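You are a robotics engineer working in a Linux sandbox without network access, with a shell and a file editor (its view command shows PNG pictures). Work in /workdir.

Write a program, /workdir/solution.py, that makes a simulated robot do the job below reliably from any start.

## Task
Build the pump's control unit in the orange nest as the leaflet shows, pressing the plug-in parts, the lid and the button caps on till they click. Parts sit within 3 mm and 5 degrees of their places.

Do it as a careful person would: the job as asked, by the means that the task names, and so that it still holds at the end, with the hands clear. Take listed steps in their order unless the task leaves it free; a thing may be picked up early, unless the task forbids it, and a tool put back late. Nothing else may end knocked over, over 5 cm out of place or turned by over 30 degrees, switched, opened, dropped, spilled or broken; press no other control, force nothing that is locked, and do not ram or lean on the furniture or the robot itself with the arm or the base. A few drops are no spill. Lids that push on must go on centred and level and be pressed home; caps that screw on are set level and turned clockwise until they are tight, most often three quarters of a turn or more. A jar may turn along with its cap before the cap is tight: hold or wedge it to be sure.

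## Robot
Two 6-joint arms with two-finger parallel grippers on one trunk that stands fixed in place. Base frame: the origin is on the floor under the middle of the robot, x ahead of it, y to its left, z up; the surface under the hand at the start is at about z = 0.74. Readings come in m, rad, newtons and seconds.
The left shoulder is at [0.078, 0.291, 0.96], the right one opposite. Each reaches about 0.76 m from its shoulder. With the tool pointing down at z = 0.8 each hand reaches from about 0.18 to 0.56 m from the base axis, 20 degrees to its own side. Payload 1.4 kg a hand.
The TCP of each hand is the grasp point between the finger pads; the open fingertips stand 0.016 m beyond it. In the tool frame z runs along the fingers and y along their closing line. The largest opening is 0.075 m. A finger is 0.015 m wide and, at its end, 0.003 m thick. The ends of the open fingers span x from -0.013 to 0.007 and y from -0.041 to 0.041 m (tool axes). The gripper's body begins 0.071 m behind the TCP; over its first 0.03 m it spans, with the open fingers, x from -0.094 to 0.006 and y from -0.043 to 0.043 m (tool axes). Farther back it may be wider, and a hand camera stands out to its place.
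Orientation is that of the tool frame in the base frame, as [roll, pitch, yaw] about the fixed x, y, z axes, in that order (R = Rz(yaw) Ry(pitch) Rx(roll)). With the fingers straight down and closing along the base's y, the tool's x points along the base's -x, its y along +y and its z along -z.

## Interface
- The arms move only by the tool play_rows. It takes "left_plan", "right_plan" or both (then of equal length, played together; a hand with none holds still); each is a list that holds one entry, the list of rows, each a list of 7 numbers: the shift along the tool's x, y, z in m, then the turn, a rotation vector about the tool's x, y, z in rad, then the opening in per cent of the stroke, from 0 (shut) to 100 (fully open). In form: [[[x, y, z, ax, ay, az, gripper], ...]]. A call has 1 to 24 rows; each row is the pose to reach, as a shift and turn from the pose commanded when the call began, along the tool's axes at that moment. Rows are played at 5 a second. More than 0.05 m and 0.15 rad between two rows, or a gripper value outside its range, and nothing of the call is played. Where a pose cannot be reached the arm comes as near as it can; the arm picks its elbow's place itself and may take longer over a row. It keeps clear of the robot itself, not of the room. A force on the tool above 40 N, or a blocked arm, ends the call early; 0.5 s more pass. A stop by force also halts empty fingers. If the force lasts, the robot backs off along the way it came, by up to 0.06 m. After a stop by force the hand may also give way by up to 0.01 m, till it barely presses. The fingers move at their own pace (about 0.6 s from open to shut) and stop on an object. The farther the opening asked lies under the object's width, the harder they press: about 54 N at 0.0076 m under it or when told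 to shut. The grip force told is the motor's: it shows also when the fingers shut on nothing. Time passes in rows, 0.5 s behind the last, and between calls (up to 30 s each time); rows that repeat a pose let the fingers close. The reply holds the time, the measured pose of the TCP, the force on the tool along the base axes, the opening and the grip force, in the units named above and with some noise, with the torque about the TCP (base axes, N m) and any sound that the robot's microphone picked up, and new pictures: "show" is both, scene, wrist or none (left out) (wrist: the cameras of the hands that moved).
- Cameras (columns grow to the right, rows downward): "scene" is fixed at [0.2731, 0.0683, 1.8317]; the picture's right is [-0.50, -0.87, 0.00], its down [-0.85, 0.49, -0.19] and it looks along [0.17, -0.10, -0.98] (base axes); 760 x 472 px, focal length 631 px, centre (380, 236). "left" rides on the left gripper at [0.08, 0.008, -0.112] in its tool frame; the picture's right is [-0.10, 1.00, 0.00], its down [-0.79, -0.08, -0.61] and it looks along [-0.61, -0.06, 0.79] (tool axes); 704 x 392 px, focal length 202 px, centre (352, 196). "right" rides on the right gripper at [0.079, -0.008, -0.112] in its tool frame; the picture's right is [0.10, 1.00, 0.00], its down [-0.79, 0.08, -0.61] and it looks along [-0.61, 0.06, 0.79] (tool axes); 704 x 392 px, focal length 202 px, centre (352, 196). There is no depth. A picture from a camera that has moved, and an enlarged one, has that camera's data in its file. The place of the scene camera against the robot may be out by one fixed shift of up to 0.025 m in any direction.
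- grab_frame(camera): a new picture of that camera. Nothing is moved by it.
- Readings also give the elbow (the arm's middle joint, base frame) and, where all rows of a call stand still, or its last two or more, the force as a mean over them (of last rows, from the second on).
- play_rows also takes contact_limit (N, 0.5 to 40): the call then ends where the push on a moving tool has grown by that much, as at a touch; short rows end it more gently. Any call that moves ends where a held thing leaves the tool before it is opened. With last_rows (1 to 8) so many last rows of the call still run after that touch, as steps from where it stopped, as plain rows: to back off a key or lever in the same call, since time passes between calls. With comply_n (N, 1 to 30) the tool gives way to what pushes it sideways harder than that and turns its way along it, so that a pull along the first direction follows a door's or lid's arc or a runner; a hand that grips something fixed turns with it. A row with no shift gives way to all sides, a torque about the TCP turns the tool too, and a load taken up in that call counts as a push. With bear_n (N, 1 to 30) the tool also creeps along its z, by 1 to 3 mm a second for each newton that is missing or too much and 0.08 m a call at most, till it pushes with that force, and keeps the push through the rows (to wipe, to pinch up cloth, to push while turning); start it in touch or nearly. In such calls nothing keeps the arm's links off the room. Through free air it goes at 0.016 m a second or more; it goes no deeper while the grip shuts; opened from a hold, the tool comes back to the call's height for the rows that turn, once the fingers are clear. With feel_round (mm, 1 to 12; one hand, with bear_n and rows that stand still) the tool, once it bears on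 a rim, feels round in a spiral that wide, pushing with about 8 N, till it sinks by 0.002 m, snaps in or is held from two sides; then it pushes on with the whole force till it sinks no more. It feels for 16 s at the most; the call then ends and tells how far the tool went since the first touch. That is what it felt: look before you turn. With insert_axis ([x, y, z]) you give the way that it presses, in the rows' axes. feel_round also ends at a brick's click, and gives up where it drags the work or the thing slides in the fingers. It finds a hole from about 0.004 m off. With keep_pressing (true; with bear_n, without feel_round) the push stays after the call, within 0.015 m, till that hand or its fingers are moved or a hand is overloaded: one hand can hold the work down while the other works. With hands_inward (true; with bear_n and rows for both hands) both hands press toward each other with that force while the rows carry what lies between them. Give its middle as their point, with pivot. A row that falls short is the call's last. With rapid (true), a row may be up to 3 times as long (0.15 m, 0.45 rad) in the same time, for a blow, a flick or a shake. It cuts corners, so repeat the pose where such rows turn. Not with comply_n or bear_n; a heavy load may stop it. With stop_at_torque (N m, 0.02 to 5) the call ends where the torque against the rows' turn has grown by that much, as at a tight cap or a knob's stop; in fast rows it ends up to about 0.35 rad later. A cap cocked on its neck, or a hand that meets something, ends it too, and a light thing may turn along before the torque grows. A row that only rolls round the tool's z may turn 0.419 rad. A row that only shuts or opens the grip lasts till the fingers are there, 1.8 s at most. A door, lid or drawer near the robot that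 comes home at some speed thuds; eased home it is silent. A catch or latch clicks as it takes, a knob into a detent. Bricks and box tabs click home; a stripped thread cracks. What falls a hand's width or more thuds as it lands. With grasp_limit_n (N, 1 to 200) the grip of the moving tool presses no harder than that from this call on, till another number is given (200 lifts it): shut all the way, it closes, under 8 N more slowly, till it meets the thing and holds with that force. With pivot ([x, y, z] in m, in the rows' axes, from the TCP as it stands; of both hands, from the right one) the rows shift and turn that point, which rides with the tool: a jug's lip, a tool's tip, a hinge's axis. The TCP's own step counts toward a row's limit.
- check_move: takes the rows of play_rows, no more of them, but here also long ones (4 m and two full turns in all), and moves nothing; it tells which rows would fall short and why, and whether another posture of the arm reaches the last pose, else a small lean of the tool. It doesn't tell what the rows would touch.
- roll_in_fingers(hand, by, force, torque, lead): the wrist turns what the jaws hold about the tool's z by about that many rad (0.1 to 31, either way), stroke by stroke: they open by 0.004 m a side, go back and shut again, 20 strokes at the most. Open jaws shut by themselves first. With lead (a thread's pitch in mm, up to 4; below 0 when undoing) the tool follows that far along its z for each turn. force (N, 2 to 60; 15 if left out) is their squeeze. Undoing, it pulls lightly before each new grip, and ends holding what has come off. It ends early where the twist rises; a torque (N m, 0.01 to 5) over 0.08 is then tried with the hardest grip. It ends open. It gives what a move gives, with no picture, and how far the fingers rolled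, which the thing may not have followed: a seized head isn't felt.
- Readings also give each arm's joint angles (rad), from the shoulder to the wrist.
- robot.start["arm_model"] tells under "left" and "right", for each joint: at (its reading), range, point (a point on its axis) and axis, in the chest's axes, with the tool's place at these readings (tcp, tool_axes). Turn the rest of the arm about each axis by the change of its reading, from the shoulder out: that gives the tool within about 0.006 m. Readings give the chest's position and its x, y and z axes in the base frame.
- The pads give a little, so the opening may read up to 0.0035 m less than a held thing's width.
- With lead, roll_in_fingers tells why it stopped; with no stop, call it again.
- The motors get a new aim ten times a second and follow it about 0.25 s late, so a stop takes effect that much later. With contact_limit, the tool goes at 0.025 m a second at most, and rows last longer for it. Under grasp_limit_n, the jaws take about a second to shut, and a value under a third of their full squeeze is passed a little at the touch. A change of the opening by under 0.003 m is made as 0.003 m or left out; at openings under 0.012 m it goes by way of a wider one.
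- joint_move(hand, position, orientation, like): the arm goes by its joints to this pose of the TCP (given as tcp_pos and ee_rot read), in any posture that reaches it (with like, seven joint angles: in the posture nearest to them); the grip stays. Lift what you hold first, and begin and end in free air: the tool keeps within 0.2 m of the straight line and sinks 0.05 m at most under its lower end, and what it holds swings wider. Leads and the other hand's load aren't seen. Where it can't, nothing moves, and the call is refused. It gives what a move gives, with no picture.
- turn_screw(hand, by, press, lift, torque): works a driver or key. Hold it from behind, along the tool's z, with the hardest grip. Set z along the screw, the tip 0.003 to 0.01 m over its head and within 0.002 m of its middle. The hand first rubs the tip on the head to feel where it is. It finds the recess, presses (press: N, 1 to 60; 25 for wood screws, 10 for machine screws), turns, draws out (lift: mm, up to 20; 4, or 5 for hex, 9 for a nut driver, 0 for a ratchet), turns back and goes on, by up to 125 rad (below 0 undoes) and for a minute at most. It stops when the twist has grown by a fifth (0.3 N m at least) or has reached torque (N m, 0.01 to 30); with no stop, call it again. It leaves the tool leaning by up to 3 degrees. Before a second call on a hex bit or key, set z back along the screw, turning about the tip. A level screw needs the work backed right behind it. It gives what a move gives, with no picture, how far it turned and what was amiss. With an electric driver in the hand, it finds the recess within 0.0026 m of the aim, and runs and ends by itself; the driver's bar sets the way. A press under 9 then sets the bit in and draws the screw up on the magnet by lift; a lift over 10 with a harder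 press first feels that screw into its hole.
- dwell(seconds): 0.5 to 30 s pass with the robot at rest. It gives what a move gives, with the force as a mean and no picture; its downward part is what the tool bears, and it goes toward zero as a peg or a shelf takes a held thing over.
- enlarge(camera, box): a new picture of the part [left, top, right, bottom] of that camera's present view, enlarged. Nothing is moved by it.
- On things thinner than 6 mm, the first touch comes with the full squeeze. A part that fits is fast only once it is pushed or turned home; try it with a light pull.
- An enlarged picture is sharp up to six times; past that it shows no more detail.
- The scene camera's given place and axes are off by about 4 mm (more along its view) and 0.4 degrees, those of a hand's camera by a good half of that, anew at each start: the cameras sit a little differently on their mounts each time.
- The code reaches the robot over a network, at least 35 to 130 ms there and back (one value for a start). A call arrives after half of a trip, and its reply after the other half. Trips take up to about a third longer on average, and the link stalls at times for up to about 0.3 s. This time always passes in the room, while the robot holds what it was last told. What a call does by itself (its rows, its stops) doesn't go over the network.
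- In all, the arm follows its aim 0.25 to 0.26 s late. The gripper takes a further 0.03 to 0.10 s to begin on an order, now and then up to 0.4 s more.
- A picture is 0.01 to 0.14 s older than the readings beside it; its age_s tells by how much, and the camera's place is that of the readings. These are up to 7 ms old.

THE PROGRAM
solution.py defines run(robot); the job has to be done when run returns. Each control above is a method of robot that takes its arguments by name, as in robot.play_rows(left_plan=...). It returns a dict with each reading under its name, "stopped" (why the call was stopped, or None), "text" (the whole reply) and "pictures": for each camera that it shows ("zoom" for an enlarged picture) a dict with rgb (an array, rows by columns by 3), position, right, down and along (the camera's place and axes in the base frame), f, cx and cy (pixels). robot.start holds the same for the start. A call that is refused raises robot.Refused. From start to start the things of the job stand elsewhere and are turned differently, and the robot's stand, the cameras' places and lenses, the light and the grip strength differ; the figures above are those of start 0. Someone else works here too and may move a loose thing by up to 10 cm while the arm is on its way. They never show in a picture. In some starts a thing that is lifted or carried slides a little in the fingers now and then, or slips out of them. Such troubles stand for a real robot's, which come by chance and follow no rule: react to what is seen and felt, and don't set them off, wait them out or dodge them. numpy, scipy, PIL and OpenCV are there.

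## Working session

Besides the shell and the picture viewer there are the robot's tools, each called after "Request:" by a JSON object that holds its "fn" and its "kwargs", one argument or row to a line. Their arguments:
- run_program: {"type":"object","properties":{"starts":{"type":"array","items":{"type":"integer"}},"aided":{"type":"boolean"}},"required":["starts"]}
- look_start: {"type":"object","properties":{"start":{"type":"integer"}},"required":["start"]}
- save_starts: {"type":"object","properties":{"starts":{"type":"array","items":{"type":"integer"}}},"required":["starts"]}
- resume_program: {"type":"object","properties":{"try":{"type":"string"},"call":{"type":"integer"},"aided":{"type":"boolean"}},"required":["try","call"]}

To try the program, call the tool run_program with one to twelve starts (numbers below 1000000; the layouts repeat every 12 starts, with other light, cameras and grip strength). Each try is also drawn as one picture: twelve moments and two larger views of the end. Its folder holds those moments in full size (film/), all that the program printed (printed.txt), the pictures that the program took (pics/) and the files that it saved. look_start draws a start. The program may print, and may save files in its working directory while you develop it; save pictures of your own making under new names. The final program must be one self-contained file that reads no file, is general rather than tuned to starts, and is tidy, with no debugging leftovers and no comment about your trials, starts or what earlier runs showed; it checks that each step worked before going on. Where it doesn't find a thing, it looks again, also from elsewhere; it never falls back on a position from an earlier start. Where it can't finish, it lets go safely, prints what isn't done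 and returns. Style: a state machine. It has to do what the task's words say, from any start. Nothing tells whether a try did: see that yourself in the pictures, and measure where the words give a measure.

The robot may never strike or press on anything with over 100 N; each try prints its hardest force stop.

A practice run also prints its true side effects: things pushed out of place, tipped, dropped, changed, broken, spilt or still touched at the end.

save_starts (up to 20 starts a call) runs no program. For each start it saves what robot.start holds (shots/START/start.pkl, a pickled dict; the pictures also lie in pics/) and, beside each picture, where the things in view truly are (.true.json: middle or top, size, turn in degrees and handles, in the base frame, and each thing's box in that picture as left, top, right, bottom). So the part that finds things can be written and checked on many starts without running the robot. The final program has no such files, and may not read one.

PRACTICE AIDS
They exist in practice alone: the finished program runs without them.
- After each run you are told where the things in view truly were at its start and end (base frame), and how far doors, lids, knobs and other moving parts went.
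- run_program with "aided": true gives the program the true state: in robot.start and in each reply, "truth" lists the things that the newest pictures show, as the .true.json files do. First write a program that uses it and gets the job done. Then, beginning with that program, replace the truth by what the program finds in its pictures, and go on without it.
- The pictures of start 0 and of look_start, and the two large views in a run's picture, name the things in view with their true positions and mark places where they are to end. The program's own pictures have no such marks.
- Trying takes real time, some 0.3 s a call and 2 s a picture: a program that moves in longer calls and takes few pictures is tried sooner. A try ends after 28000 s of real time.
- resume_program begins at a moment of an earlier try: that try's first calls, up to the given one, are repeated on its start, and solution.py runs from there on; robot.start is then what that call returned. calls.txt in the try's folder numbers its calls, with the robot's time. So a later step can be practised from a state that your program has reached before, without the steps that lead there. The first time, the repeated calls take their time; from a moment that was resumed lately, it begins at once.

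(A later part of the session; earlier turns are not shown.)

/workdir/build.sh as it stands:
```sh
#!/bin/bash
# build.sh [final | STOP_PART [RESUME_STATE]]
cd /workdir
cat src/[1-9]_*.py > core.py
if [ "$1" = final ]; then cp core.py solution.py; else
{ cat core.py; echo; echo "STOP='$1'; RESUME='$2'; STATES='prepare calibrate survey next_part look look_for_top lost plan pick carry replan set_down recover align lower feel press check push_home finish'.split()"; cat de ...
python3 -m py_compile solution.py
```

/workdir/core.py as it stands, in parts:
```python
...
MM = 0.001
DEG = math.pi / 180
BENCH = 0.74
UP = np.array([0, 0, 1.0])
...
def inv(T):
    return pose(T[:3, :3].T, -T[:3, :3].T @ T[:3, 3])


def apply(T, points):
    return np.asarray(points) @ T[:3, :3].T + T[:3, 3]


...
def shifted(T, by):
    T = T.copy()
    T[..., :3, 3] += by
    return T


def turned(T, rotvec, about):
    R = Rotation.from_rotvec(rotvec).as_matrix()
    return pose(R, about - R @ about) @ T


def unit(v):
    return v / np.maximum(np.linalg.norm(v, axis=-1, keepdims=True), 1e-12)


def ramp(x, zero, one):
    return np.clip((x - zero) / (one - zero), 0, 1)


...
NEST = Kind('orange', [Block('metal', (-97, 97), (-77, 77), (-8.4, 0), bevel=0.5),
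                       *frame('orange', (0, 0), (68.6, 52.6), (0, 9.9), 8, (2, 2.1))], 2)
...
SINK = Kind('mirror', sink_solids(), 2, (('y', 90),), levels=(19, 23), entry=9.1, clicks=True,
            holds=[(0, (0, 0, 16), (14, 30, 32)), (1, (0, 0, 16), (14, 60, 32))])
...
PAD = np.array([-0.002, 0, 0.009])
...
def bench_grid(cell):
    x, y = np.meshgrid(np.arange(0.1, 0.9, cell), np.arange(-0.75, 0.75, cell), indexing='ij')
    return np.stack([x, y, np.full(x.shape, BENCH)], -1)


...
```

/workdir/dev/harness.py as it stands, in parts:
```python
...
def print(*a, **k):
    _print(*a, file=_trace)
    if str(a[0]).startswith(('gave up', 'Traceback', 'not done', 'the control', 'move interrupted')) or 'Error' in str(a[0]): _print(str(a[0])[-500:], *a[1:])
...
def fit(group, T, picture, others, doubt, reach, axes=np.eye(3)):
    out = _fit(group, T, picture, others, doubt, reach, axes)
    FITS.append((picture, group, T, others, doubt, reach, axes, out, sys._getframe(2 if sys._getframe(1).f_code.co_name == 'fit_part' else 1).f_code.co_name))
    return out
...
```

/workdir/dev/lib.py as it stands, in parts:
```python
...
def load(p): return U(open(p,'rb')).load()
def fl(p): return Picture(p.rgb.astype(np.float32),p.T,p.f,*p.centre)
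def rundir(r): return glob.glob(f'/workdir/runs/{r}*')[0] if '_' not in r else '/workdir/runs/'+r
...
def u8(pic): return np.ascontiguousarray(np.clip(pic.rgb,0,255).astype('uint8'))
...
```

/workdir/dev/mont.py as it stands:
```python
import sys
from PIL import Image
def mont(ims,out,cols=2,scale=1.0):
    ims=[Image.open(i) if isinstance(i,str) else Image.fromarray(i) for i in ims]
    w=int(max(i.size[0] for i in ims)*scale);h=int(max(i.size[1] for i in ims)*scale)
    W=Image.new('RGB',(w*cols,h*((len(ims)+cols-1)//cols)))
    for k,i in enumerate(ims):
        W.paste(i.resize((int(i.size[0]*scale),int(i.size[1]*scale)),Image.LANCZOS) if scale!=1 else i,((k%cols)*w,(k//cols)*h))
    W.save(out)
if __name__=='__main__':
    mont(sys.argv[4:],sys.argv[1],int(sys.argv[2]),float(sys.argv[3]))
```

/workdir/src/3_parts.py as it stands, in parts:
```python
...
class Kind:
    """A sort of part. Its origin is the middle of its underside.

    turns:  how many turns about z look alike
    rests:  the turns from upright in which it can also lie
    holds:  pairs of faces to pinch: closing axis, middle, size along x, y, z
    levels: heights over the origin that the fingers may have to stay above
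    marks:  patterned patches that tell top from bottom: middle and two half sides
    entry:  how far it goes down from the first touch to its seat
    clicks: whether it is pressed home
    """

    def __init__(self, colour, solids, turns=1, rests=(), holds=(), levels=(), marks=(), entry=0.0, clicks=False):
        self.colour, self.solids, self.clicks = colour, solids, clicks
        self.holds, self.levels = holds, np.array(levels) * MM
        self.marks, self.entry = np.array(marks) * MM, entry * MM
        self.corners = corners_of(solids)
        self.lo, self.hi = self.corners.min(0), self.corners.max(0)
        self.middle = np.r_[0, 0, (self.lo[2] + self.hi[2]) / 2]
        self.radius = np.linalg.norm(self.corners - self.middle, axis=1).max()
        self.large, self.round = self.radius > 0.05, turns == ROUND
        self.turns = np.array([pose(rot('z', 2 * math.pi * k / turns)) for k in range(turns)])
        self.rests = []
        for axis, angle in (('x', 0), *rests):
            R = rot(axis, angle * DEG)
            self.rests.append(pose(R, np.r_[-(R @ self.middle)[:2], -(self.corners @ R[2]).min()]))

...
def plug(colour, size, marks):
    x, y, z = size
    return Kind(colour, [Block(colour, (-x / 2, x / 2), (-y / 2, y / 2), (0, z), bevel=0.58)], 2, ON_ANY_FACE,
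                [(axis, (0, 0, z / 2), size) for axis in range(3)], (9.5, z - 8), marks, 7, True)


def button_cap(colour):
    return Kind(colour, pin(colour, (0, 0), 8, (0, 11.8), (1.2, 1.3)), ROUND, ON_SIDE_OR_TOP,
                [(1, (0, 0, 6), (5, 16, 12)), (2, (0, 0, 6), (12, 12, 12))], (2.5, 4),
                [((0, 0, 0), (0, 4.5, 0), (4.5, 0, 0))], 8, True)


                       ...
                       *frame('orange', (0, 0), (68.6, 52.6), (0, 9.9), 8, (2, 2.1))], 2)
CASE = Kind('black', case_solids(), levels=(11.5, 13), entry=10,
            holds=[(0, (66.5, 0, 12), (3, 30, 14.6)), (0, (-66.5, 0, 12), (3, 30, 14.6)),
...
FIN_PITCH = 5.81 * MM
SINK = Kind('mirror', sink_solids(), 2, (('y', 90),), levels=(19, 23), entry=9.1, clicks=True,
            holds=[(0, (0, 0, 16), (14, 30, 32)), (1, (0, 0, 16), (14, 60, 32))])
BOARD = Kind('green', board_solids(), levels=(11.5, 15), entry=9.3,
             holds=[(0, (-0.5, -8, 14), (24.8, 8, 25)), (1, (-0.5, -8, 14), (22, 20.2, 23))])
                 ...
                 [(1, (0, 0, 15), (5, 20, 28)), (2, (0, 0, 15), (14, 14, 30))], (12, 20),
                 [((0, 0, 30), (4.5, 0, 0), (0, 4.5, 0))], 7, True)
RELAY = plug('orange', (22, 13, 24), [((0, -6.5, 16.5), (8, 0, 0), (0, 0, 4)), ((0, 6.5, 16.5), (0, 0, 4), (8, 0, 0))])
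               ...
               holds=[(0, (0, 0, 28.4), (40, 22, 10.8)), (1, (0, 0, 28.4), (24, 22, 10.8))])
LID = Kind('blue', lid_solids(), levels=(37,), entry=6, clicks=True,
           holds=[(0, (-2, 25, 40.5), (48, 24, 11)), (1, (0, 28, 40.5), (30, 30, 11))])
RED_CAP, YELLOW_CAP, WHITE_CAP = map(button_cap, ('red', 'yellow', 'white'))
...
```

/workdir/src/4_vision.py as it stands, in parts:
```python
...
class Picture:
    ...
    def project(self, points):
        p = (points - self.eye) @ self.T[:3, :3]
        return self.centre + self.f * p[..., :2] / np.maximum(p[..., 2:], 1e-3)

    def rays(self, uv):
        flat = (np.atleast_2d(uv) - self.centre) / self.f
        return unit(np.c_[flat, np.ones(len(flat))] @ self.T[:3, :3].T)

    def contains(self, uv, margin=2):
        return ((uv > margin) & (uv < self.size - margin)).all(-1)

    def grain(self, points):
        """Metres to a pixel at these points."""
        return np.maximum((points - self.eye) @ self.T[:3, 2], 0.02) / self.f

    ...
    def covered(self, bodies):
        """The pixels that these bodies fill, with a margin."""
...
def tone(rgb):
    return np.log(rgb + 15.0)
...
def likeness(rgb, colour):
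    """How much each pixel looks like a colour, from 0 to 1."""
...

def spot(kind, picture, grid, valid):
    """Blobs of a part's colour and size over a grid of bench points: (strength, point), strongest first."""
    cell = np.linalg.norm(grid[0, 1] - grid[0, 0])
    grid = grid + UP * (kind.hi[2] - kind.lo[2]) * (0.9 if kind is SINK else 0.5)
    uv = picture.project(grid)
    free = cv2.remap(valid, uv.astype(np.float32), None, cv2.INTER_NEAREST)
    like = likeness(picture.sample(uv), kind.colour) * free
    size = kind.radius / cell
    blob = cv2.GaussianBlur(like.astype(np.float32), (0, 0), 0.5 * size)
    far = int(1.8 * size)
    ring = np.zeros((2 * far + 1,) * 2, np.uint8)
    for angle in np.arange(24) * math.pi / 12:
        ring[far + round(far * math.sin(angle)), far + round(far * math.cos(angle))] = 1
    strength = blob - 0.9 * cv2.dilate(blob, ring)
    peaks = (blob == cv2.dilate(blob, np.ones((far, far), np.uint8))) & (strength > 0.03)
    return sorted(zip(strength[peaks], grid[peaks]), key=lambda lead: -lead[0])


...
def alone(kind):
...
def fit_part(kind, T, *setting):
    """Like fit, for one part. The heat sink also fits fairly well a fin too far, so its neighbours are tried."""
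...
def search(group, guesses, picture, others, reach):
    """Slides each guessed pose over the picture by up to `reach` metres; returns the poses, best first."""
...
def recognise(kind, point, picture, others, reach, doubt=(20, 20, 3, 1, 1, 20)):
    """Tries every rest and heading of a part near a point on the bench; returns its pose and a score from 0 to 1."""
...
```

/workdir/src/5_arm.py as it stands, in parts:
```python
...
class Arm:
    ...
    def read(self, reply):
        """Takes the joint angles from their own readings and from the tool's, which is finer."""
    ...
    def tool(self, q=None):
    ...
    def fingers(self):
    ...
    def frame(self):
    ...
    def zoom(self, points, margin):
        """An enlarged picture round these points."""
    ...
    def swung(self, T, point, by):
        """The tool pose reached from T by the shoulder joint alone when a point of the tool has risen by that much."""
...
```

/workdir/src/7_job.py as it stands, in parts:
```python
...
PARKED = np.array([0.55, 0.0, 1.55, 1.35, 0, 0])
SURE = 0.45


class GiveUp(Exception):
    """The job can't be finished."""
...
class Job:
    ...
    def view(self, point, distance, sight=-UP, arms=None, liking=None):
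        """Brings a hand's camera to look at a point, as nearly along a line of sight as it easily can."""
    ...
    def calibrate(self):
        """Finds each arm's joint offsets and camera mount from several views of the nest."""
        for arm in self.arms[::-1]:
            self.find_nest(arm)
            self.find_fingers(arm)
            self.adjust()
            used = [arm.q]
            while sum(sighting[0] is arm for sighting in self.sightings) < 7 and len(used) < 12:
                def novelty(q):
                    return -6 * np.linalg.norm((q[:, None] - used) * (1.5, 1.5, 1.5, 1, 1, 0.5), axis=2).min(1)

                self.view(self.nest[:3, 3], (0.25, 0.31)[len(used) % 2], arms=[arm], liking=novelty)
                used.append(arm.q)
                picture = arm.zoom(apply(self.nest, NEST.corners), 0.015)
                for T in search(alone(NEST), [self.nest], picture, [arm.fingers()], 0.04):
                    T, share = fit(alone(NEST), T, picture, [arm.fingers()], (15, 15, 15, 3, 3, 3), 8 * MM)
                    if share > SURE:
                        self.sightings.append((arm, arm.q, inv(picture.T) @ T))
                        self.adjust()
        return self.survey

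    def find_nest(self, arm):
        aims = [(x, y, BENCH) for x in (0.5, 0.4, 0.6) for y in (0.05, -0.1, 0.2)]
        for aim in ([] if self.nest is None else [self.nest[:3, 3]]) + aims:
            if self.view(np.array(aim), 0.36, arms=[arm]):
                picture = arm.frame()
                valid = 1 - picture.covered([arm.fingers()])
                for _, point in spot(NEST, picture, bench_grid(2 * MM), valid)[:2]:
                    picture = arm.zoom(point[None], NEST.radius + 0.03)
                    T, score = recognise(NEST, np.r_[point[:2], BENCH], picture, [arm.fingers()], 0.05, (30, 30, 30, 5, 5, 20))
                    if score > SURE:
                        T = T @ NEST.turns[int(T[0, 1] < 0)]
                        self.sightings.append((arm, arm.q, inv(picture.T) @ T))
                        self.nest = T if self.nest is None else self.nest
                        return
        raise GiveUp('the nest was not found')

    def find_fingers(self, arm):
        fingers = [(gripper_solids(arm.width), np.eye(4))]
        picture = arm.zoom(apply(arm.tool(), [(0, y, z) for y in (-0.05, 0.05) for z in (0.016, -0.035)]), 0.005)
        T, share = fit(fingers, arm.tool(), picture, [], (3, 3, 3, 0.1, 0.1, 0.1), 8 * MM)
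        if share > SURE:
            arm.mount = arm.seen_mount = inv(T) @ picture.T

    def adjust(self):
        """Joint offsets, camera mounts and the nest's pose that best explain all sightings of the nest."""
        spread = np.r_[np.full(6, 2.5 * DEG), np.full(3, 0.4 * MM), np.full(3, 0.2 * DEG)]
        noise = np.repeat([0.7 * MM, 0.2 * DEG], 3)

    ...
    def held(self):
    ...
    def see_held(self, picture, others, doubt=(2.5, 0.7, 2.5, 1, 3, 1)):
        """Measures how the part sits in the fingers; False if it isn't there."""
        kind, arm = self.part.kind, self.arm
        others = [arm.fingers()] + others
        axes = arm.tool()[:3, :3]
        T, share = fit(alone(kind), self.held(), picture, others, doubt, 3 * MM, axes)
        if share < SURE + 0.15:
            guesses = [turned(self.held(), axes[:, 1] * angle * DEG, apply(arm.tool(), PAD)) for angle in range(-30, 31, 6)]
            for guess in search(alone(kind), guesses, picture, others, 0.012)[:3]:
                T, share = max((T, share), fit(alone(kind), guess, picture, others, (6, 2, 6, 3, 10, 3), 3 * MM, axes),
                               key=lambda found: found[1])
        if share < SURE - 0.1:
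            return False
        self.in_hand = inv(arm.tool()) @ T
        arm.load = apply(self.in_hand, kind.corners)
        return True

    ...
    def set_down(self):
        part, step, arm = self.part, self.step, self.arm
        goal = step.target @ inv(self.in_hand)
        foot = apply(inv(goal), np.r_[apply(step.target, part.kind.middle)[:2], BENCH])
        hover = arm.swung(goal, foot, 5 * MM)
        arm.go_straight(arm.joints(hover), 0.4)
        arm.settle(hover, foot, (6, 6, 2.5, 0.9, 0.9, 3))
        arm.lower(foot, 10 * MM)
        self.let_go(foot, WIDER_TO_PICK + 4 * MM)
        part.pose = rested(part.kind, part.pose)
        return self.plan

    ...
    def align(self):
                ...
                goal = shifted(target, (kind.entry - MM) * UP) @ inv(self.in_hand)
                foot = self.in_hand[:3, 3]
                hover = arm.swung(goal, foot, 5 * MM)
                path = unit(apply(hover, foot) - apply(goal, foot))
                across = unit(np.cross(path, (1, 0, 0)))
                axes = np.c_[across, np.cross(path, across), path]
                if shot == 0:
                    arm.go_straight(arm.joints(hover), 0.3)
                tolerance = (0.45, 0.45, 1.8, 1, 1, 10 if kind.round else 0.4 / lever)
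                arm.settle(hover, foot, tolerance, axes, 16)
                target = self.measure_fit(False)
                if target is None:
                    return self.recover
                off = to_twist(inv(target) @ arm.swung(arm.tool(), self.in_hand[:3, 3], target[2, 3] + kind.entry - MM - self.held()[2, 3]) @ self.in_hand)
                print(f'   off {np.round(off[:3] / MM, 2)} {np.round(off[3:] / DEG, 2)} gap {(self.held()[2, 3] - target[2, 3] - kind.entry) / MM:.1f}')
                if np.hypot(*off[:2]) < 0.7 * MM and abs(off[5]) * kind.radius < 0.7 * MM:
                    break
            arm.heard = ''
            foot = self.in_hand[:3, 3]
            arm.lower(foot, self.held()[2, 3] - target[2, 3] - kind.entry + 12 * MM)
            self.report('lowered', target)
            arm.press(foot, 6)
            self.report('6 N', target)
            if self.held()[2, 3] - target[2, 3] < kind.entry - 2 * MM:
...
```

```bash
cd /workdir && cat dev/lib.py dev/t11.py dev/t7.py; ls runs; ls runs/013_start0
```

```text
import sys,pickle,glob,os
sys.path.insert(0,'/workdir');sys.path.insert(0,'/workdir/dev')
import core
from core import *
from mont import mont
np.set_printoptions(precision=2,suppress=True,linewidth=200)
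class U(pickle.Unpickler):
    def persistent_load(self,k): return getattr(core,k)
    def find_class(self,m,n):
        o=getattr(core,n,None)
        return o if isinstance(o,type) and o.__module__=='core' else super().find_class(m,n)
def load(p): return U(open(p,'rb')).load()
def fl(p): return Picture(p.rgb.astype(np.float32),p.T,p.f,*p.centre)
def rundir(r): return glob.glob(f'/workdir/runs/{r}*')[0] if '_' not in r else '/workdir/runs/'+r
def fitfile(r,c): return glob.glob(f'{rundir(r)}/fit_{int(c):04d}_*.pkl')[0]
def draw(im,pic,group,T,others,col=(0,255,0),n=110):
    e=Edges(group,T,pic,others,measure(group)[1]/n)
    for u in e.uv: cv2.circle(im,(int(u[0]*8-4),int(u[1]*8-4)),6,col,-1,cv2.LINE_AA,3)
    return im
def u8(pic): return np.ascontiguousarray(np.clip(pic.rgb,0,255).astype('uint8'))
def overlay(path,raw=False):
    pic,fs=load(path);im=u8(pic);best={}
    for f in fs:
        k=(f[7],f[0][-1][0][0].colour)
        if k not in best or f[6][1]>=best[k][6][1]: best[k]=f
    txt=os.path.basename(path)[4:-4]
    for (k,f),c in zip(best.items(),[(0,255,0),(255,0,255),(0,255,255),(255,255,0)]*3):
        if not raw: draw(im,pic,f[0],f[6][0],f[2],c)
        txt+=f' {k[0]}={f[6][1]:.2f}'
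    cv2.putText(im,txt,(4,14),0,0.45,(255,255,255),1,cv2.LINE_AA)
    return im
if __name__=='__main__':
    # lib.py RUN CALL[r] ...
    ims=[]
    r=sys.argv[1]
    for a in sys.argv[2:]:
        if '_' in a: r=a;continue
        if a[0]=='w': ims.append(u8(load(f'{rundir(r)}/wide_{int(a[1:]):04d}.pkl')[0]))
        else: ims.append(overlay(fitfile(r,a.rstrip('r')),a.endswith('r')))
    mont(ims,'/workdir/v/o.png',2 if len(ims)<=6 else 3,1.0 if len(ims)<=6 else 0.8)
from lib import *
import time
NAMES={'case':'black case','heat sink':'heat sink','board':'circuit board','capacitor':'capacitor','relay':'relay','fuse carrier':'fuse carrier','display':'number display','lid':'blue lid','red cap':'red button cap','yellow cap':'yellow button cap','first white cap':'white button cap','second white cap':'white button cap'}
def test(r):
    d=rundir(r)
    S=[load(f) for f in sorted(glob.glob(d+'/state_*.pkl'))[:5]]
    job,_,c0,_=next(s for s in S if s[1]=='survey');c1=min(s[2] for s in S if s[2]>c0)
    pics=[(fl(p),f) for p,f in (load(f) for f in sorted(glob.glob(d+'/wide_*.pkl')) if c0<int(f[-8:-4])<=c1)]
    job.parts={s[0]:Part(*s) for s in LEAFLET}
    Tr=load(d+'/log.pkl')[1]
    t=time.time();job.take_stock(pics,list(job.parts.values()));out=f'{r} {time.time()-t:.0f}s '
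    for n,p in job.parts.items():
        ts=np.array([t['centre'][:2] for c,t in Tr.get(NAMES[n],[]) if c<=c1])
        e=lambda x:np.linalg.norm(ts-x[:2],axis=1).min()*1000
        out+=f' {n[:4]}:'+(f'P{e(apply(p.pose,p.kind.middle)):.0f}' if p.pose is not None else ','.join(f'{e(l):.0f}' if e(l)<25 else 'x' for l in p.leads))
    print(out,flush=True)
if __name__=='__main__':
    for r in sys.argv[1:]: test(r)
import sys,time,json,pickle;sys.path.insert(0,'/workdir')
from core import *
np.set_printoptions(precision=2,suppress=True,linewidth=200)
class R: start=pickle.load(open('/workdir/shots/0/start.pkl','rb'))
job=Job(R)
q=np.array([.3,.5,1.2,1,.4,-1]);print(joints_for(1,links(1,q)[6])-q,job.arms[0].q,len(HULL))
for n,k,_,_ in LEAFLET[:9]:
    t=time.time();print(n,len(grips_for(k)[0]),round(time.time()-t,1),round(k.radius*1000),end='; ')
print()
NAMES={'case':'black case','heat sink':'heat sink','board':'circuit board','capacitor':'capacitor','relay':'relay','fuse carrier':'fuse carrier','display':'number display','lid':'blue lid','red cap':'red button cap','yellow cap':'yellow button cap','first white cap':'white button cap','second white cap':'white button cap'}
def setup(s,nest):
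    th={}
    for c in ('scene','left','right'):
        for k in (s,s+12):
            for t in json.load(open(f'/workdir/shots/{k}/pics/000_{c}.true.json'))['things']: th.setdefault(t['name'],{})[tuple(t['centre'])]=t
    job=Job(R);job.nest=NEST.placed(NEST.rests[0],(*nest,BENCH),-np.pi/2)
    for n,p in job.parts.items():
        ts=list(th.get(NAMES[n],{}).values())
        if not ts: continue
        t=ts[-1 if 'second' in n else 0]
        rest=p.kind.rests[1 if t['tilt']>45 else 0]
        p.pose=p.kind.placed(rest,(*t['centre'][:2],BENCH),t['yaw']*DEG+(np.pi if n in('relay','fuse carrier') else 0))
    return job
if __name__=='__main__':
  job=setup(0,(0.51,0.09))
  for p in job.parts.values():
    job.part=p
    for k in range(5):
        t=time.time();job.plan();s=job.step;a=s.arm
        def d(T): return f'{(T[:3,3]*1000).round().astype(int)} tilt {math.degrees(math.acos(min(1,-T[2,2])))*np.sign(-T[2,0]):.0f} q {np.degrees(a.joints(T)).round().astype(int)}'
        print(f'{p.name[:8]} {time.time()-t:.1f}s {a.hand} w={s.width*1000:.0f} {d(s.source@s.grip)} -> {"SEAT" if s.final else "bench up=%.1f" % s.target[2,2]} {d(s.target@s.grip)}')
        p.pose=s.target
        if s.final: p.place=inv(job.nest)@job.seat(job.nest);break
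002_start6
004_start0
005_start2
005_start8
006_start10
006_start2
006_start4
006_start8
007_start2
008_start2
009_start0
009_start3
010_start3
010_start4
011_start3
012_start3
012_start4
013_start0
013_start1
013_start10
013_start11
013_start2
013_start3
013_start4
013_start5
013_start6
013_start7
013_start8
013_start9
calls.txt
film
film.png
fit_0005_calibrate.pkl
fit_0008_calibrate.pkl
fit_0011_calibrate.pkl
fit_0014_calibrate.pkl
fit_0017_calibrate.pkl
fit_0020_calibrate.pkl
fit_0021_calibrate.pkl
fit_0024_calibrate.pkl
fit_0026_calibrate.pkl
fit_0029_calibrate.pkl
fit_0032_calibrate.pkl
fit_0035_calibrate.pkl
fit_0037_calibrate.pkl
fit_0042_calibrate.pkl
fit_0043_calibrate.pkl
fit_0046_calibrate.pkl
fit_0048_calibrate.pkl
fit_0050_calibrate.pkl
fit_0053_calibrate.pkl
fit_0056_calibrate.pkl
fit_0059_calibrate.pkl
fit_0061_survey.pkl
fit_0063_survey.pkl
log.pkl
pics
printed.txt
solution.py
state_0000.pkl
state_0002.pkl
state_0059.pkl
state_0073.pkl
wide_0000.pkl
wide_0004.pkl
wide_0007.pkl
wide_0010.pkl
wide_0013.pkl
wide_0016.pkl
wide_0019.pkl
wide_0041.pkl
wide_0061.pkl
wide_0063.pkl
wide_0065.pkl
wide_0067.pkl
wide_0070.pkl
wide_0073.pkl
```

```bash
cd /workdir && cat > dev/t12.py <<'EOF'
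from lib import *
import time
def best_nest(point, picture, others):
    found=[]
    for dz in (-0.03,-0.015,0,0.015,0.03):
        ray=unit(point-picture.eye)
        p=point+ray*dz/ray[2]
        T,score=recognise(NEST,p,picture,others,0.05,(30,30,15,5,5,20))
        found.append((score,T))
    return found
for d in sorted(glob.glob('/workdir/runs/013_*')):
    for f in sorted(glob.glob(d+'/fit_*calibrate.pkl')):
        pic,fs=load(f)
        if fs[0][7]!='recognise': continue
        pic=fl(pic);t=time.time()
        old=max(x[6][1] for x in fs)
        p=pic.eye+pic.rays(pic.size/2)[0]*(BENCH-pic.eye[2])/pic.rays(pic.size/2)[0][2]
        found=best_nest(p,pic,fs[0][2])
        print(d[-8:],f[-18:-14],f'{old:.2f} |',' '.join(f'{s:.2f}({(T[2,3]-0.7484)*1000:.0f})' for s,T in found),f'{time.time()-t:.1f}s',flush=True)
EOF
cd dev && python3 t12.py
```

```text
(no output)
```

```bash
cd /workdir/dev && python3 -c "
from lib import *
pic,fs=load('/workdir/runs/013_start0/fit_0005_calibrate.pkl');print([x[7] for x in fs])"; sed -i "s/if fs\[0\]\[7\]!='recognise': continue/if fs[0][3][0]!=30: continue/" t12.py; python3 t12.py
```

```text
['fit_part', 'fit_part', 'fit_part', 'fit_part']
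3_start0 0005 0.38 | 0.28(-41) 0.23(-32) 0.25(-13) 0.39(-2) 0.73(19) 2.5s
3_start0 0008 0.09 | 0.00(-22) 0.00(-22) 0.00(-7) 0.00(17) 0.00(33) 1.8s
3_start0 0011 0.35 | 0.26(-39) 0.31(-26) 0.37(3) 0.73(15) 0.75(15) 1.5s
3_start0 0014 0.37 | 0.27(-40) 0.31(-18) 0.37(6) 0.81(17) 0.81(17) 1.4s
3_start0 0017 0.29 | 0.06(-32) 0.06(-16) 0.07(-1) 0.07(12) 0.01(36) 1.3s
3_start0 0020 0.47 | 0.27(-33) 0.31(-23) 0.48(12) 0.70(12) 0.70(12) 1.9s
3_start0 0042 0.72 | 0.20(-43) 0.48(4) 0.72(4) 0.72(4) 0.72(4) 1.8s
3_start1 0005 0.74 | 0.28(-46) 0.37(-7) 0.74(9) 0.74(9) 0.57(13) 2.0s
3_start1 0027 0.68 | 0.23(-24) 0.36(-23) 0.37(7) 0.70(7) 0.68(7) 1.7s
_start10 0005 0.71 | 0.22(-45) 0.27(-18) 0.34(-13) 0.72(9) 0.72(9) 1.7s
_start10 0027 0.75 | 0.25(-32) 0.47(1) 0.76(2) 0.76(2) 0.50(3) 1.8s
_start11 0005 0.62 | 0.08(-33) 0.11(-5) 0.08(1) 0.30(-1) 0.35(-3) 1.8s
_start11 0027 0.80 | 0.50(-4) 0.41(-4) 0.80(-4) 0.80(-4) 0.31(15) 1.8s
3_start2 0005 0.63 | 0.37(-31) 0.36(-26) 0.63(3) 0.63(3) 0.57(3) 1.8s
3_start2 0027 0.66 | 0.36(-33) 0.31(-20) 0.66(-5) 0.66(-4) 0.27(6) 1.6s
3_start3 0005 0.38 | 0.37(-45) 0.25(-21) 0.22(-20) 0.39(-3) 0.74(17) 1.4s
3_start3 0008 0.08 | 0.00(-15) 0.00(-6) 0.00(12) 0.00(20) 0.00(39) 1.4s
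3_start3 0011 0.30 | 0.32(-38) 0.31(-23) 0.30(-16) 0.32(17) 0.79(15) 1.4s
3_start3 0014 0.32 | 0.28(-37) 0.32(-15) 0.30(-5) 0.88(20) 0.88(20) 1.4s
3_start3 0017 0.20 | 0.03(-13) 0.03(-12) 0.01(-7) 0.06(12) 0.02(32) 1.3s
3_start3 0020 0.76 | 0.32(-35) 0.32(-16) 0.32(-16) 0.77(15) 0.76(15) 1.7s
3_start3 0042 0.33 | 0.28(-21) 0.38(-5) 0.33(10) 0.81(13) 0.81(13) 1.7s
3_start3 0045 0.39 | 0.84(11) 0.37(-7) 0.40(9) 0.85(11) 0.85(11) 1.6s
3_start3 0048 0.67 | 0.54(-20) 0.59(4) 0.68(10) 0.66(10) 0.25(20) 1.4s
3_start4 0005 0.38 | 0.25(-49) 0.23(-27) 0.38(-9) 0.65(12) 0.65(12) 1.4s
3_start4 0008 0.22 | 0.00(-28) 0.00(-11) 0.00(-9) 0.00(14) 0.00(28) 1.3s
3_start4 0011 0.33 | 0.34(-41) 0.31(-22) 0.31(-21) 0.36(14) 0.67(12) 1.5s
3_start4 0014 0.39 | 0.38(-36) 0.31(-11) 0.39(2) 0.79(14) 0.79(14) 1.4s
3_start4 0017 0.37 | 0.00(-27) 0.00(-11) 0.00(10) 0.01(10) 0.02(31) 1.3s
3_start4 0020 0.71 | 0.24(-49) 0.33(-14) 0.71(12) 0.71(12) 0.71(12) 1.5s
3_start4 0042 0.77 | 0.37(-15) 0.47(-0) 0.77(-1) 0.77(-1) 0.48(5) 1.3s
3_start5 0005 0.69 | 0.28(-46) 0.69(-9) 0.69(-9) 0.63(-9) 0.29(4) 2.4s
3_start5 0029 0.70 | 0.35(-33) 0.68(-5) 0.69(-5) 0.69(-5) 0.31(14) 2.5s
3_start6 0005 0.78 | 0.30(-37) 0.38(-16) 0.78(2) 0.78(2) 0.62(4) 2.8s
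3_start6 0027 0.66 | 0.36(-26) 0.65(-7) 0.66(-7) 0.66(-7) 0.30(12) 2.5s
3_start7 0005 0.78 | 0.37(-28) 0.35(-19) 0.78(2) 0.78(2) 0.64(6) 2.5s
3_start7 0027 0.76 | 0.20(-27) 0.40(1) 0.76(1) 0.76(1) 0.50(8) 2.5s
3_start8 0005 0.81 | 0.31(-47) 0.30(-45) 0.81(10) 0.81(10) 0.81(10) 2.6s
3_start8 0027 0.72 | 0.37(-30) 0.71(-1) 0.72(-1) 0.72(-1) 0.56(1) 2.5s
3_start9 0005 0.47 | 0.08(-42) 0.06(-24) 0.14(-18) 0.02(10) 0.13(11) 2.0s
3_start9 0034 0.67 | 0.67(-4) 0.67(-4) 0.67(-4) 0.67(-4) 0.45(2) 1.6s
```

```bash
cd /workdir && python3 dev/lib.py 013_start9 w4 5 013_start11 w4 5 013_start0 w7 8
```

```text
(no output)
```

View /workdir/v/o.png

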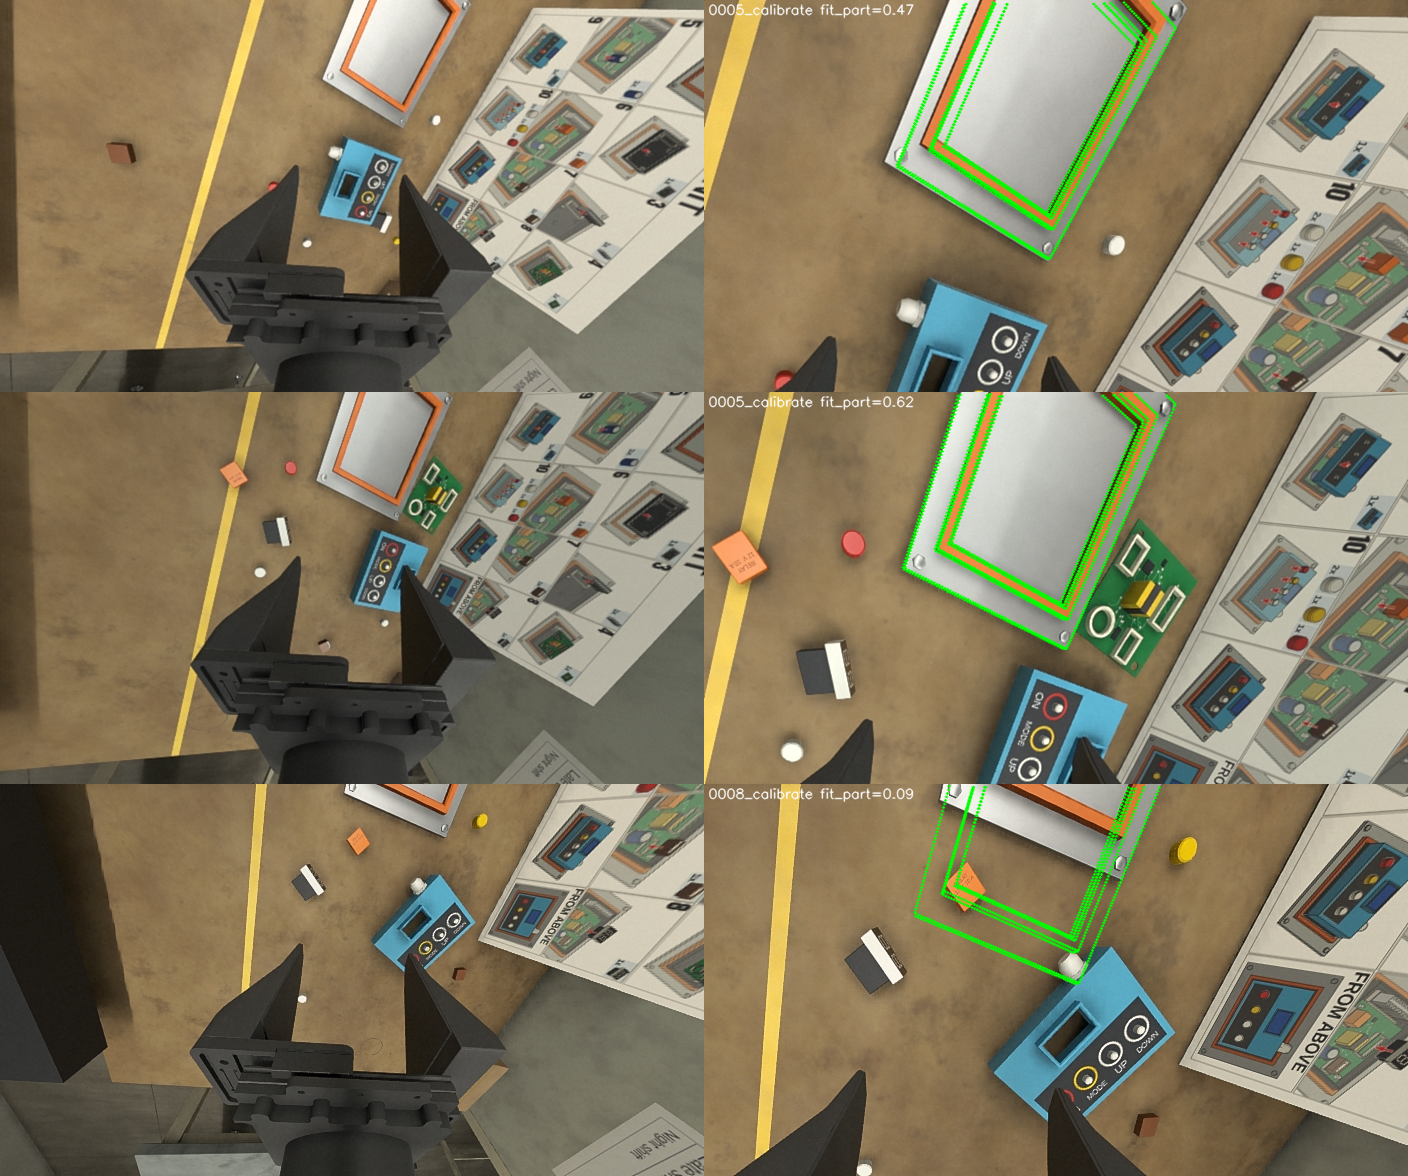

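```bash
cd /workdir/dev && cat > t13.py <<'EOF'
from t11 import *
def pics_of(r):
    d=rundir(r)
    S=[load(f) for f in sorted(glob.glob(d+'/state_*.pkl'))[:5]]
    job,_,c0,_=next(s for s in S if s[1]=='survey');c1=min(s[2] for s in S if s[2]>c0)
    pics=[(fl(p),f) for p,f in (load(f) for f in sorted(glob.glob(d+'/wide_*.pkl')) if c0<int(f[-8:-4])<=c1)]
    Tr=load(d+'/log.pkl')[1]
    return job,pics,Tr
if __name__=='__main__':
  ims=[]
  for s in range(12):
    job,pics,Tr=pics_of(f'013_start{s}')
    c=np.array(Tr[sys.argv[1]][0][1]['centre']);row=[]
    for p,f in pics:
        uv=p.project(c)
        if p.contains(uv,5) and uv[1]<250:
            im=cv2.getRectSubPix(u8(p),(80,80),tuple(uv));row.append((p.grain(c),cv2.resize(im,None,fx=2.4,fy=2.4,interpolation=cv2.INTER_CUBIC)))
    row.sort(key=lambda x:x[0])
    for g,im in row[:2]:
        cv2.putText(im,f'{s} {g*1000:.1f}',(4,14),0,0.45,(255,255,255),1,cv2.LINE_AA);ims.append(im)
  mont(ims,'/workdir/v/o.png',6,1.0)
EOF
python3 t13.py 'heat sink'
```

```text
(no output)
```

View /workdir/v/o.png

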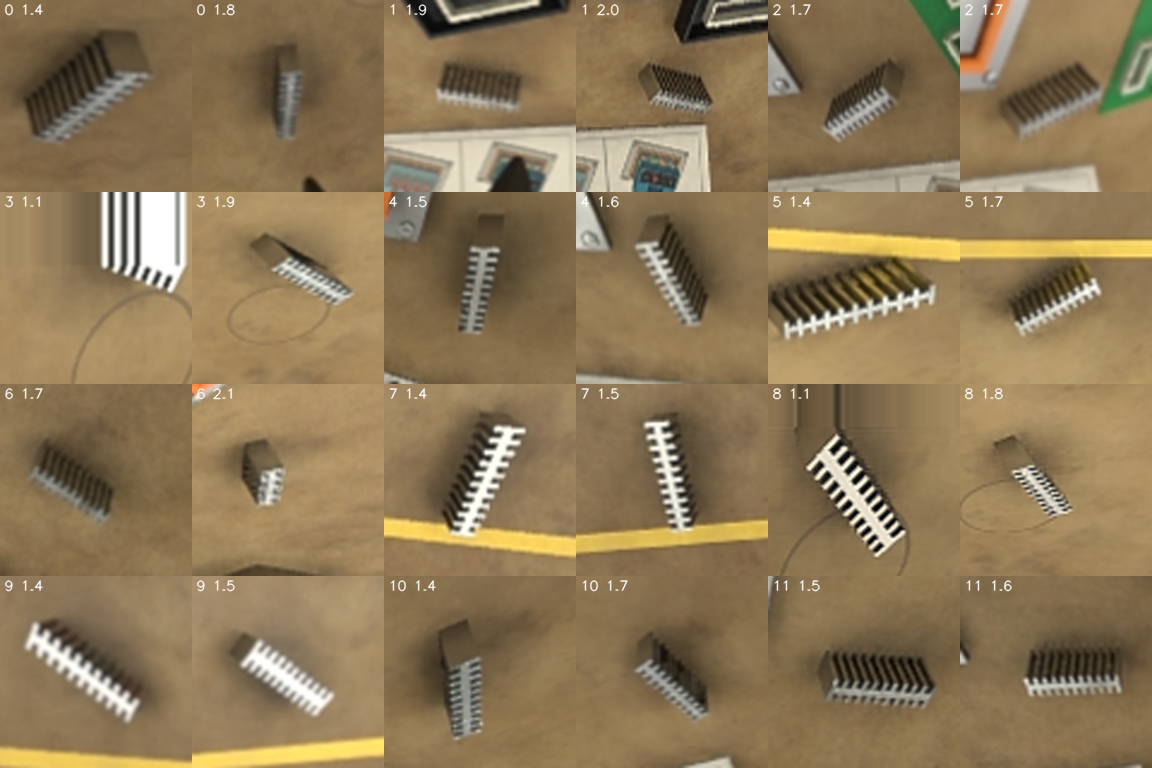

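```bash
cd /workdir && python3 - <<'EOF'
import re
p='src/4_vision.py';s=open(p).read()
old=s[s.index("def spot(kind"):s.index("    size = kind.radius / cell")]
new='''def stripes(rgb):
    """How finely striped a picture is at each pixel, from 0 to 1."""
    grey, patch = tone(rgb[..., 1]), np.ones((4, 4), np.uint8)
    depth = cv2.morphologyEx(grey, cv2.MORPH_BLACKHAT, patch, anchor=(1, 1)) + cv2.morphologyEx(grey, cv2.MORPH_TOPHAT, patch)
    return ramp(cv2.medianBlur(depth, 5), 0.08, 0.3)


def spot(kind, picture, grid, valid):
    """Blobs of a part's colour and size over a grid of bench points: (strength, point), strongest first."""
    cell = np.linalg.norm(grid[0, 1] - grid[0, 0])
    grid = grid + UP * (kind.hi[2] - kind.lo[2]) * (0.7 if kind is SINK else 0.5)
    like = (stripes(picture.rgb) if kind is SINK else likeness(picture.rgb, kind.colour)) * valid
    like = cv2.remap(like.astype(np.float32), (picture.project(grid) - 0.5).astype(np.float32), None, cv2.INTER_LINEAR)
'''
new=new.replace("np.ones((4, 4), np.uint8)","np.ones((5, 5), np.uint8)").replace("cv2.morphologyEx(grey, cv2.MORPH_BLACKHAT, patch, anchor=(1, 1)) + cv2.morphologyEx(grey, cv2.MORPH_TOPHAT, patch)","cv2.morphologyEx(grey, cv2.MORPH_CLOSE, patch) - cv2.morphologyEx(grey, cv2.MORPH_OPEN, patch)")
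s=s.replace(old,new).replace("cv2.GaussianBlur(like.astype(np.float32), (0, 0), 0.5 * size)","cv2.GaussianBlur(like, (0, 0), 0.5 * size)")
open(p,'w').write(s)
EOF
./build.sh && cd dev && (python3 t11.py 013_start{0,1,2,3,4,5} > /tmp/a.txt & python3 t11.py 013_start{6,7,8,9,10,11} > /tmp/b.txt; wait; cat /tmp/a.txt /tmp/b.txt)
```

```text
013_start0 6s  case:P6 heat:13,x,x,x boar:P4 capa:16 rela:12,x fuse:13,x,x,x disp:20,x,x,x lid:P4 red :10 yell:10,x,x,x firs:18,16,13,x seco:16,13,x,18
013_start1 6s  case:P7 heat:13,x,x,x boar:P8 capa:19 rela:9,x fuse:8,x,x,x disp:10,x,x,x lid:P3 red :8,x yell:7,x,x,x firs:7,9,x,x seco:9,x,x,7
013_start2 6s  case:P5 heat:21,x,x,21 boar:P7 capa:4,x rela:3,19,x,x fuse:16,x,x,x disp:15,x,14,x lid:P9 red :8,x yell:12,x firs:5,4,x,x seco:4,x,x,5
013_start3 6s  case:P17 heat:17,x,x,x boar:P16 capa:16 rela:11,x,x,x fuse:21,x,x,x disp:x,x,12,x lid:P27 red :17 yell:11,x,x,x firs:12,13,17,x seco:13,17,x,12
013_start4 6s  case:P12 heat:24,12,x,x boar:P11 capa:12 rela:8,x,x fuse:21,8,x,x disp:x,10,x,x lid:P10 red :8 yell:14,x,x,x firs:10,7,21,x seco:7,21,x,10
013_start5 6s  case:P5 heat:10,x,x,x boar:P7 capa:10 rela:7,x fuse:5,x,x disp:16,9,x,x lid:P12 red :9 yell:11,x,x,x firs:10,9,x,x seco:9,x,x,10
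013_start6 7s  case:P14 heat:14,x,x,x boar:P15 capa:13 rela:9,x fuse:13,x,x,x disp:9,x,x,x lid:P30 red :16 yell:16,x,x,x firs:x,19,x,x seco:19,x,x,x
013_start7 6s  case:P3 heat:3,x,x,x boar:P9 capa:2 rela:7,x fuse:12,x,x,x disp:24,9,x,x lid:P13 red :7,x yell:8,x,x,x firs:3,6,x,x seco:6,x,x,3
013_start8 6s  case:P12 heat:x,x,17,x boar:P12 capa:12 rela:11,x fuse:16,x,x,x disp:22,x,x,x lid:P11 red :14,x,x yell:20,x,x,x firs:12,13,x,x seco:13,x,x,12
013_start9 6s  case:P5 heat:6,x,x,x boar:P6 capa:14,10 rela:2,x fuse:3,x,x,x disp:7,18,x,x lid:P10 red :9 yell:9,x,x,x firs:14,9,x,x seco:9,x,x,14
013_start10 4s  case:P6 heat:19,5,x,x boar:P9 capa:14,6 rela:8,x fuse:5,x,x,x disp:19,x,x,x lid:P8 red :7 yell:16,11,x,x firs:12,12,x,x seco:12,x,x,12
013_start11 5s  case:P4 heat:16,x,x,x boar:P12 capa:3 rela:7,x fuse:11,x,x,x disp:1,25,x,x lid:P8 red :9 yell:9,x,x,x firs:10,13,x,x seco:13,x,x,10
```

```bash
cd /workdir && python3 - <<'EOF'
p='src/7_job.py';s=open(p).read()
def rep(a,b,new):
    global s
    i=s.index(a);j=s.index(b,i)
    s=s[:i]+new+s[j:]
rep("                picture = arm.zoom(apply(self.nest, NEST.corners), 0.015)","        return self.survey","                self.sight_nest(arm, self.nest)\n")
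rep("    def find_nest(self, arm):","    def find_fingers",'''    def find_nest(self, arm):
        aims = [(x, y, BENCH) for x in (0.52, 0.4, 0.62) for y in (0.05, -0.15, 0.25)]
        for aim in ([] if self.nest is None else [self.nest[:3, 3]]) + aims:
            if self.view(np.array(aim), 0.36, arms=[arm]):
                picture = arm.frame()
                for _, point in spot(NEST, picture, bench_grid(2 * MM), 1 - picture.covered([arm.fingers()]))[:2]:
                    self.view(point, 0.33, arms=[arm])
                    picture = arm.zoom(point[None], NEST.radius + 0.04)
                    T, score = max((recognise(NEST, np.r_[point[:2], BENCH + dz], picture, [arm.fingers()], 0.06,
                                              (30, 30, 15, 5, 5, 20)) for dz in NEST_DEPTHS), key=lambda found: found[1])
                    if score > SURE + 0.1:
                        T = T @ NEST.turns[int(T[0, 1] < 0)]
                        self.sightings.append((arm, arm.q, inv(picture.T) @ T))
                        self.nest = T if self.nest is None else self.nest
                        return
        raise GiveUp('the nest was not found')

    def sight_nest(self, arm):
        picture = arm.zoom(apply(self.nest, NEST.corners), 0.015)
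        for dz in NEST_DEPTHS:
            for T in search(alone(NEST), [shifted(self.nest, dz * UP)], picture, [arm.fingers()], 0.04):
                T, share = fit(alone(NEST), T, picture, [arm.fingers()], (15, 15, 15, 3, 3, 3), 8 * MM)
                if share > SURE + 0.1:
                    self.sightings.append((arm, arm.q, inv(picture.T) @ T))
                    return self.adjust()

''')
s=s.replace("self.sight_nest(arm, self.nest)","self.sight_nest(arm)")
s=s.replace("SURE = 0.45\n","NEST_DEPTHS = (0, 0.014, -0.014, 0.028, -0.028, 0.042)\nSURE = 0.45\n")
rep("        T, share = fit(alone(kind), self.held(), picture, others, doubt, 3 * MM, axes)","        if share < SURE - 0.1:",'''        T, share = fit_part(kind, self.held(), picture, others, doubt, 3 * MM, axes)
        if share < SURE + 0.15:
            guesses = [turned(self.held(), axes[:, 1] * angle * DEG, apply(arm.tool(), PAD)) for angle in range(-30, 31, 6)]
            others = [fit_part(kind, guess, picture, others, (6, 1, 6, 2, 10, 2), 3 * MM, axes)
                      for guess in search(alone(kind), guesses, picture, others, 0.012)[:3]]
            T, share = max([(T, share)] + [found for found in others if found[1] > share + 0.1], key=lambda found: found[1])
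''')
s=s.replace("if share < SURE - 0.1:\n            return False\n        self.in_hand","if share < SURE - 0.2:\n            return False\n        self.in_hand")
open(p,'w').write(s)
p='src/3_parts.py';s=open(p).read()
s=s.replace("marks=(), entry=0.0, clicks=False):","marks=(), entry=0.0, play=1.2, clicks=True):")
s=s.replace("self.marks, self.entry = np.array(marks) * MM, entry * MM","self.marks, self.entry, self.play = np.array(marks) * MM, entry * MM, play")
s=s.replace("    clicks: whether","    play:   how far off it may come down and still be led in\n    clicks: whether")
s=s.replace("marks, 7, True)","marks, 7)").replace("], 8, True)","], 8)").replace("], 7, True)","], 7)").replace(", clicks=True,",",")
s=s.replace("levels=(11.5, 13), entry=10,","levels=(11.5, 13), entry=10, play=2.6, clicks=False,").replace("entry=9.3,","entry=9.3, play=1.9, clicks=False,").replace("entry=6,\n","entry=6, play=1.6,\n")
open(p,'w').write(s)
p='src/7_job.py';s=open(p).read()
s=s.replace("tolerance = (0.45, 0.45, 1.8, 1, 1, 10 if kind.round else 0.4 / lever)","near = 0.45 * kind.play\n                tolerance = (near, near, 2.5, 1, 1, 10 if kind.round else near / lever)")
s=s.replace("hover = arm.swung(goal, foot, 5 * MM)\n                path","hover = arm.swung(goal, foot, 6 * MM)\n                path")
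s=s.replace("if np.hypot(*off[:2]) < 0.7 * MM and abs(off[5]) * kind.radius < 0.7 * MM:","if max(np.hypot(*off[:2]), abs(off[5]) * kind.radius) < 0.6 * kind.play * MM:")
open(p,'w').write(s)
EOF
grep -n "clicks" src/3_parts.py; ./build.sh
```

```text
20:    clicks: whether it is pressed home
23:    def __init__(self, colour, solids, turns=1, rests=(), holds=(), levels=(), marks=(), entry=0.0, play=1.2, clicks=True):
24:        self.colour, self.solids, self.clicks = colour, solids, clicks
96:CASE = Kind('black', case_solids(), levels=(11.5, 13), entry=10, play=2.6, clicks=False,
102:BOARD = Kind('green', board_solids(), levels=(11.5, 15), entry=9.3, play=1.9, clicks=False,
```

Request:
{"fn": "run_program", "kwargs": {
  "starts": [3,5],
  "aided": true
}}

```text
start 3: the program ran to its end; ended at 553 s after 305 calls; force stops 0; side effects: none; picture: runs/014_start3/film.png
truly, at the start (base frame, m): black case middle [0.29, 0.307, 0.75], turned -119.0 degrees; heat sink middle [0.477, 0.483, 0.756], turned 155.0 degrees; circuit board middle [0.569, 0.283, 0.754], turned 19.0 degrees; capacitor middle [0.632, -0.285, 0.75], turned -42.0 degrees; relay middle [0.475, -0.034, 0.746], turned 90.0 degrees; fuse carrier middle [0.438, -0.117, 0.746], turned 101.0 degrees; number display middle [0.35, -0.125, 0.749], turned -70.0 degrees; blue lid middle [0.608, -0.159, 0.763], turned -88.0 degrees; red button cap middle [0.405, 0.037, 0.746], turned -48.0 degrees; yellow button cap middle [0.467, -0.226, 0.746], turned -51.0 degrees; white button cap middle [0.591, -0.411, 0.746], turned -83.0 degrees; white button cap middle [0.518, -0.258, 0.746], turned 23.0 degrees
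truly, at the end (base frame, m): black case middle [0.519, 0.1, 0.758], turned -90.0 degrees; heat sink middle [0.52, 0.152, 0.768], turned 89.0 degrees; circuit board middle [0.519, 0.09, 0.771], turned -90.0 degrees; capacitor middle [0.632, -0.285, 0.75], turned -42.0 degrees; relay middle [0.475, -0.034, 0.746], turned 90.0 degrees; blue lid middle [0.608, -0.159, 0.763], turned -88.0 degrees; red button cap middle [0.405, 0.037, 0.746], turned -48.0 degrees; yellow button cap middle [0.467, -0.226, 0.746], turned -51.0 degrees; white button cap middle [0.591, -0.411, 0.746], turned -83.0 degrees; white button cap middle [0.518, -0.258, 0.746], turned 23.0 degrees; relay carton middle [0.84, -0.42, 0.785], turned -97.0 degrees
gave up: too many plans for the capacitor

start 5: the program ran to its end; ended at 303 s after 159 calls; force stops 0; side effects: none; picture: runs/014_start5/film.png
truly, at the start (base frame, m): black case middle [0.485, 0.345, 0.75], turned 168.0 degrees; heat sink middle [0.422, 0.526, 0.756], turned -145.0 degrees; circuit board middle [0.68, 0.417, 0.754], turned 141.0 degrees; capacitor middle [0.425, 0.113, 0.75], turned -40.0 degrees; relay middle [0.445, 0.221, 0.746], turned 117.0 degrees; fuse carrier middle [0.439, 0.172, 0.746], turned -154.0 degrees; number display middle [0.525, -0.04, 0.749], turned 82.0 degrees; blue lid middle [0.656, -0.073, 0.763], turned 102.0 degrees; red button cap middle [0.442, -0.119, 0.746], turned -63.0 degrees; yellow button cap middle [0.456, -0.009, 0.746], turned 18.0 degrees; white button cap middle [0.344, -0.01, 0.746], turned 46.0 degrees; white button cap middle [0.361, 0.039, 0.746], turned -175.0 degrees
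truly, at the end (base frame, m): black case middle [0.569, 0.151, 0.758], turned -90.0 degrees; heat sink middle [0.569, 0.203, 0.768], turned 90.0 degrees; circuit board middle [0.68, 0.417, 0.754], turned 141.0 degrees; capacitor middle [0.425, 0.113, 0.75], turned -40.0 degrees; relay middle [0.445, 0.221, 0.746], turned 117.0 degrees; fuse carrier middle [0.439, 0.172, 0.746], turned -154.0 degrees; number display middle [0.525, -0.04, 0.749], turned 82.0 degrees; blue lid middle [0.656, -0.073, 0.763], turned 102.0 degrees; red button cap middle [0.442, -0.119, 0.746], turned -63.0 degrees; yellow button cap middle [0.456, -0.009, 0.746], turned 18.0 degrees; white button cap middle [0.344, -0.01, 0.746], turned 46.0 degrees; white button cap middle [0.361, 0.039, 0.746], turned -175.0 degrees; gasket carton middle [0.79, -1.02, 0.8], turned -86.0 degrees
move interrupted: stopped in row 10 (left hand): the arm was blocked (hand on something outside); the commanded pose is now the measured one
gave up: no way to grip the heat sink
```

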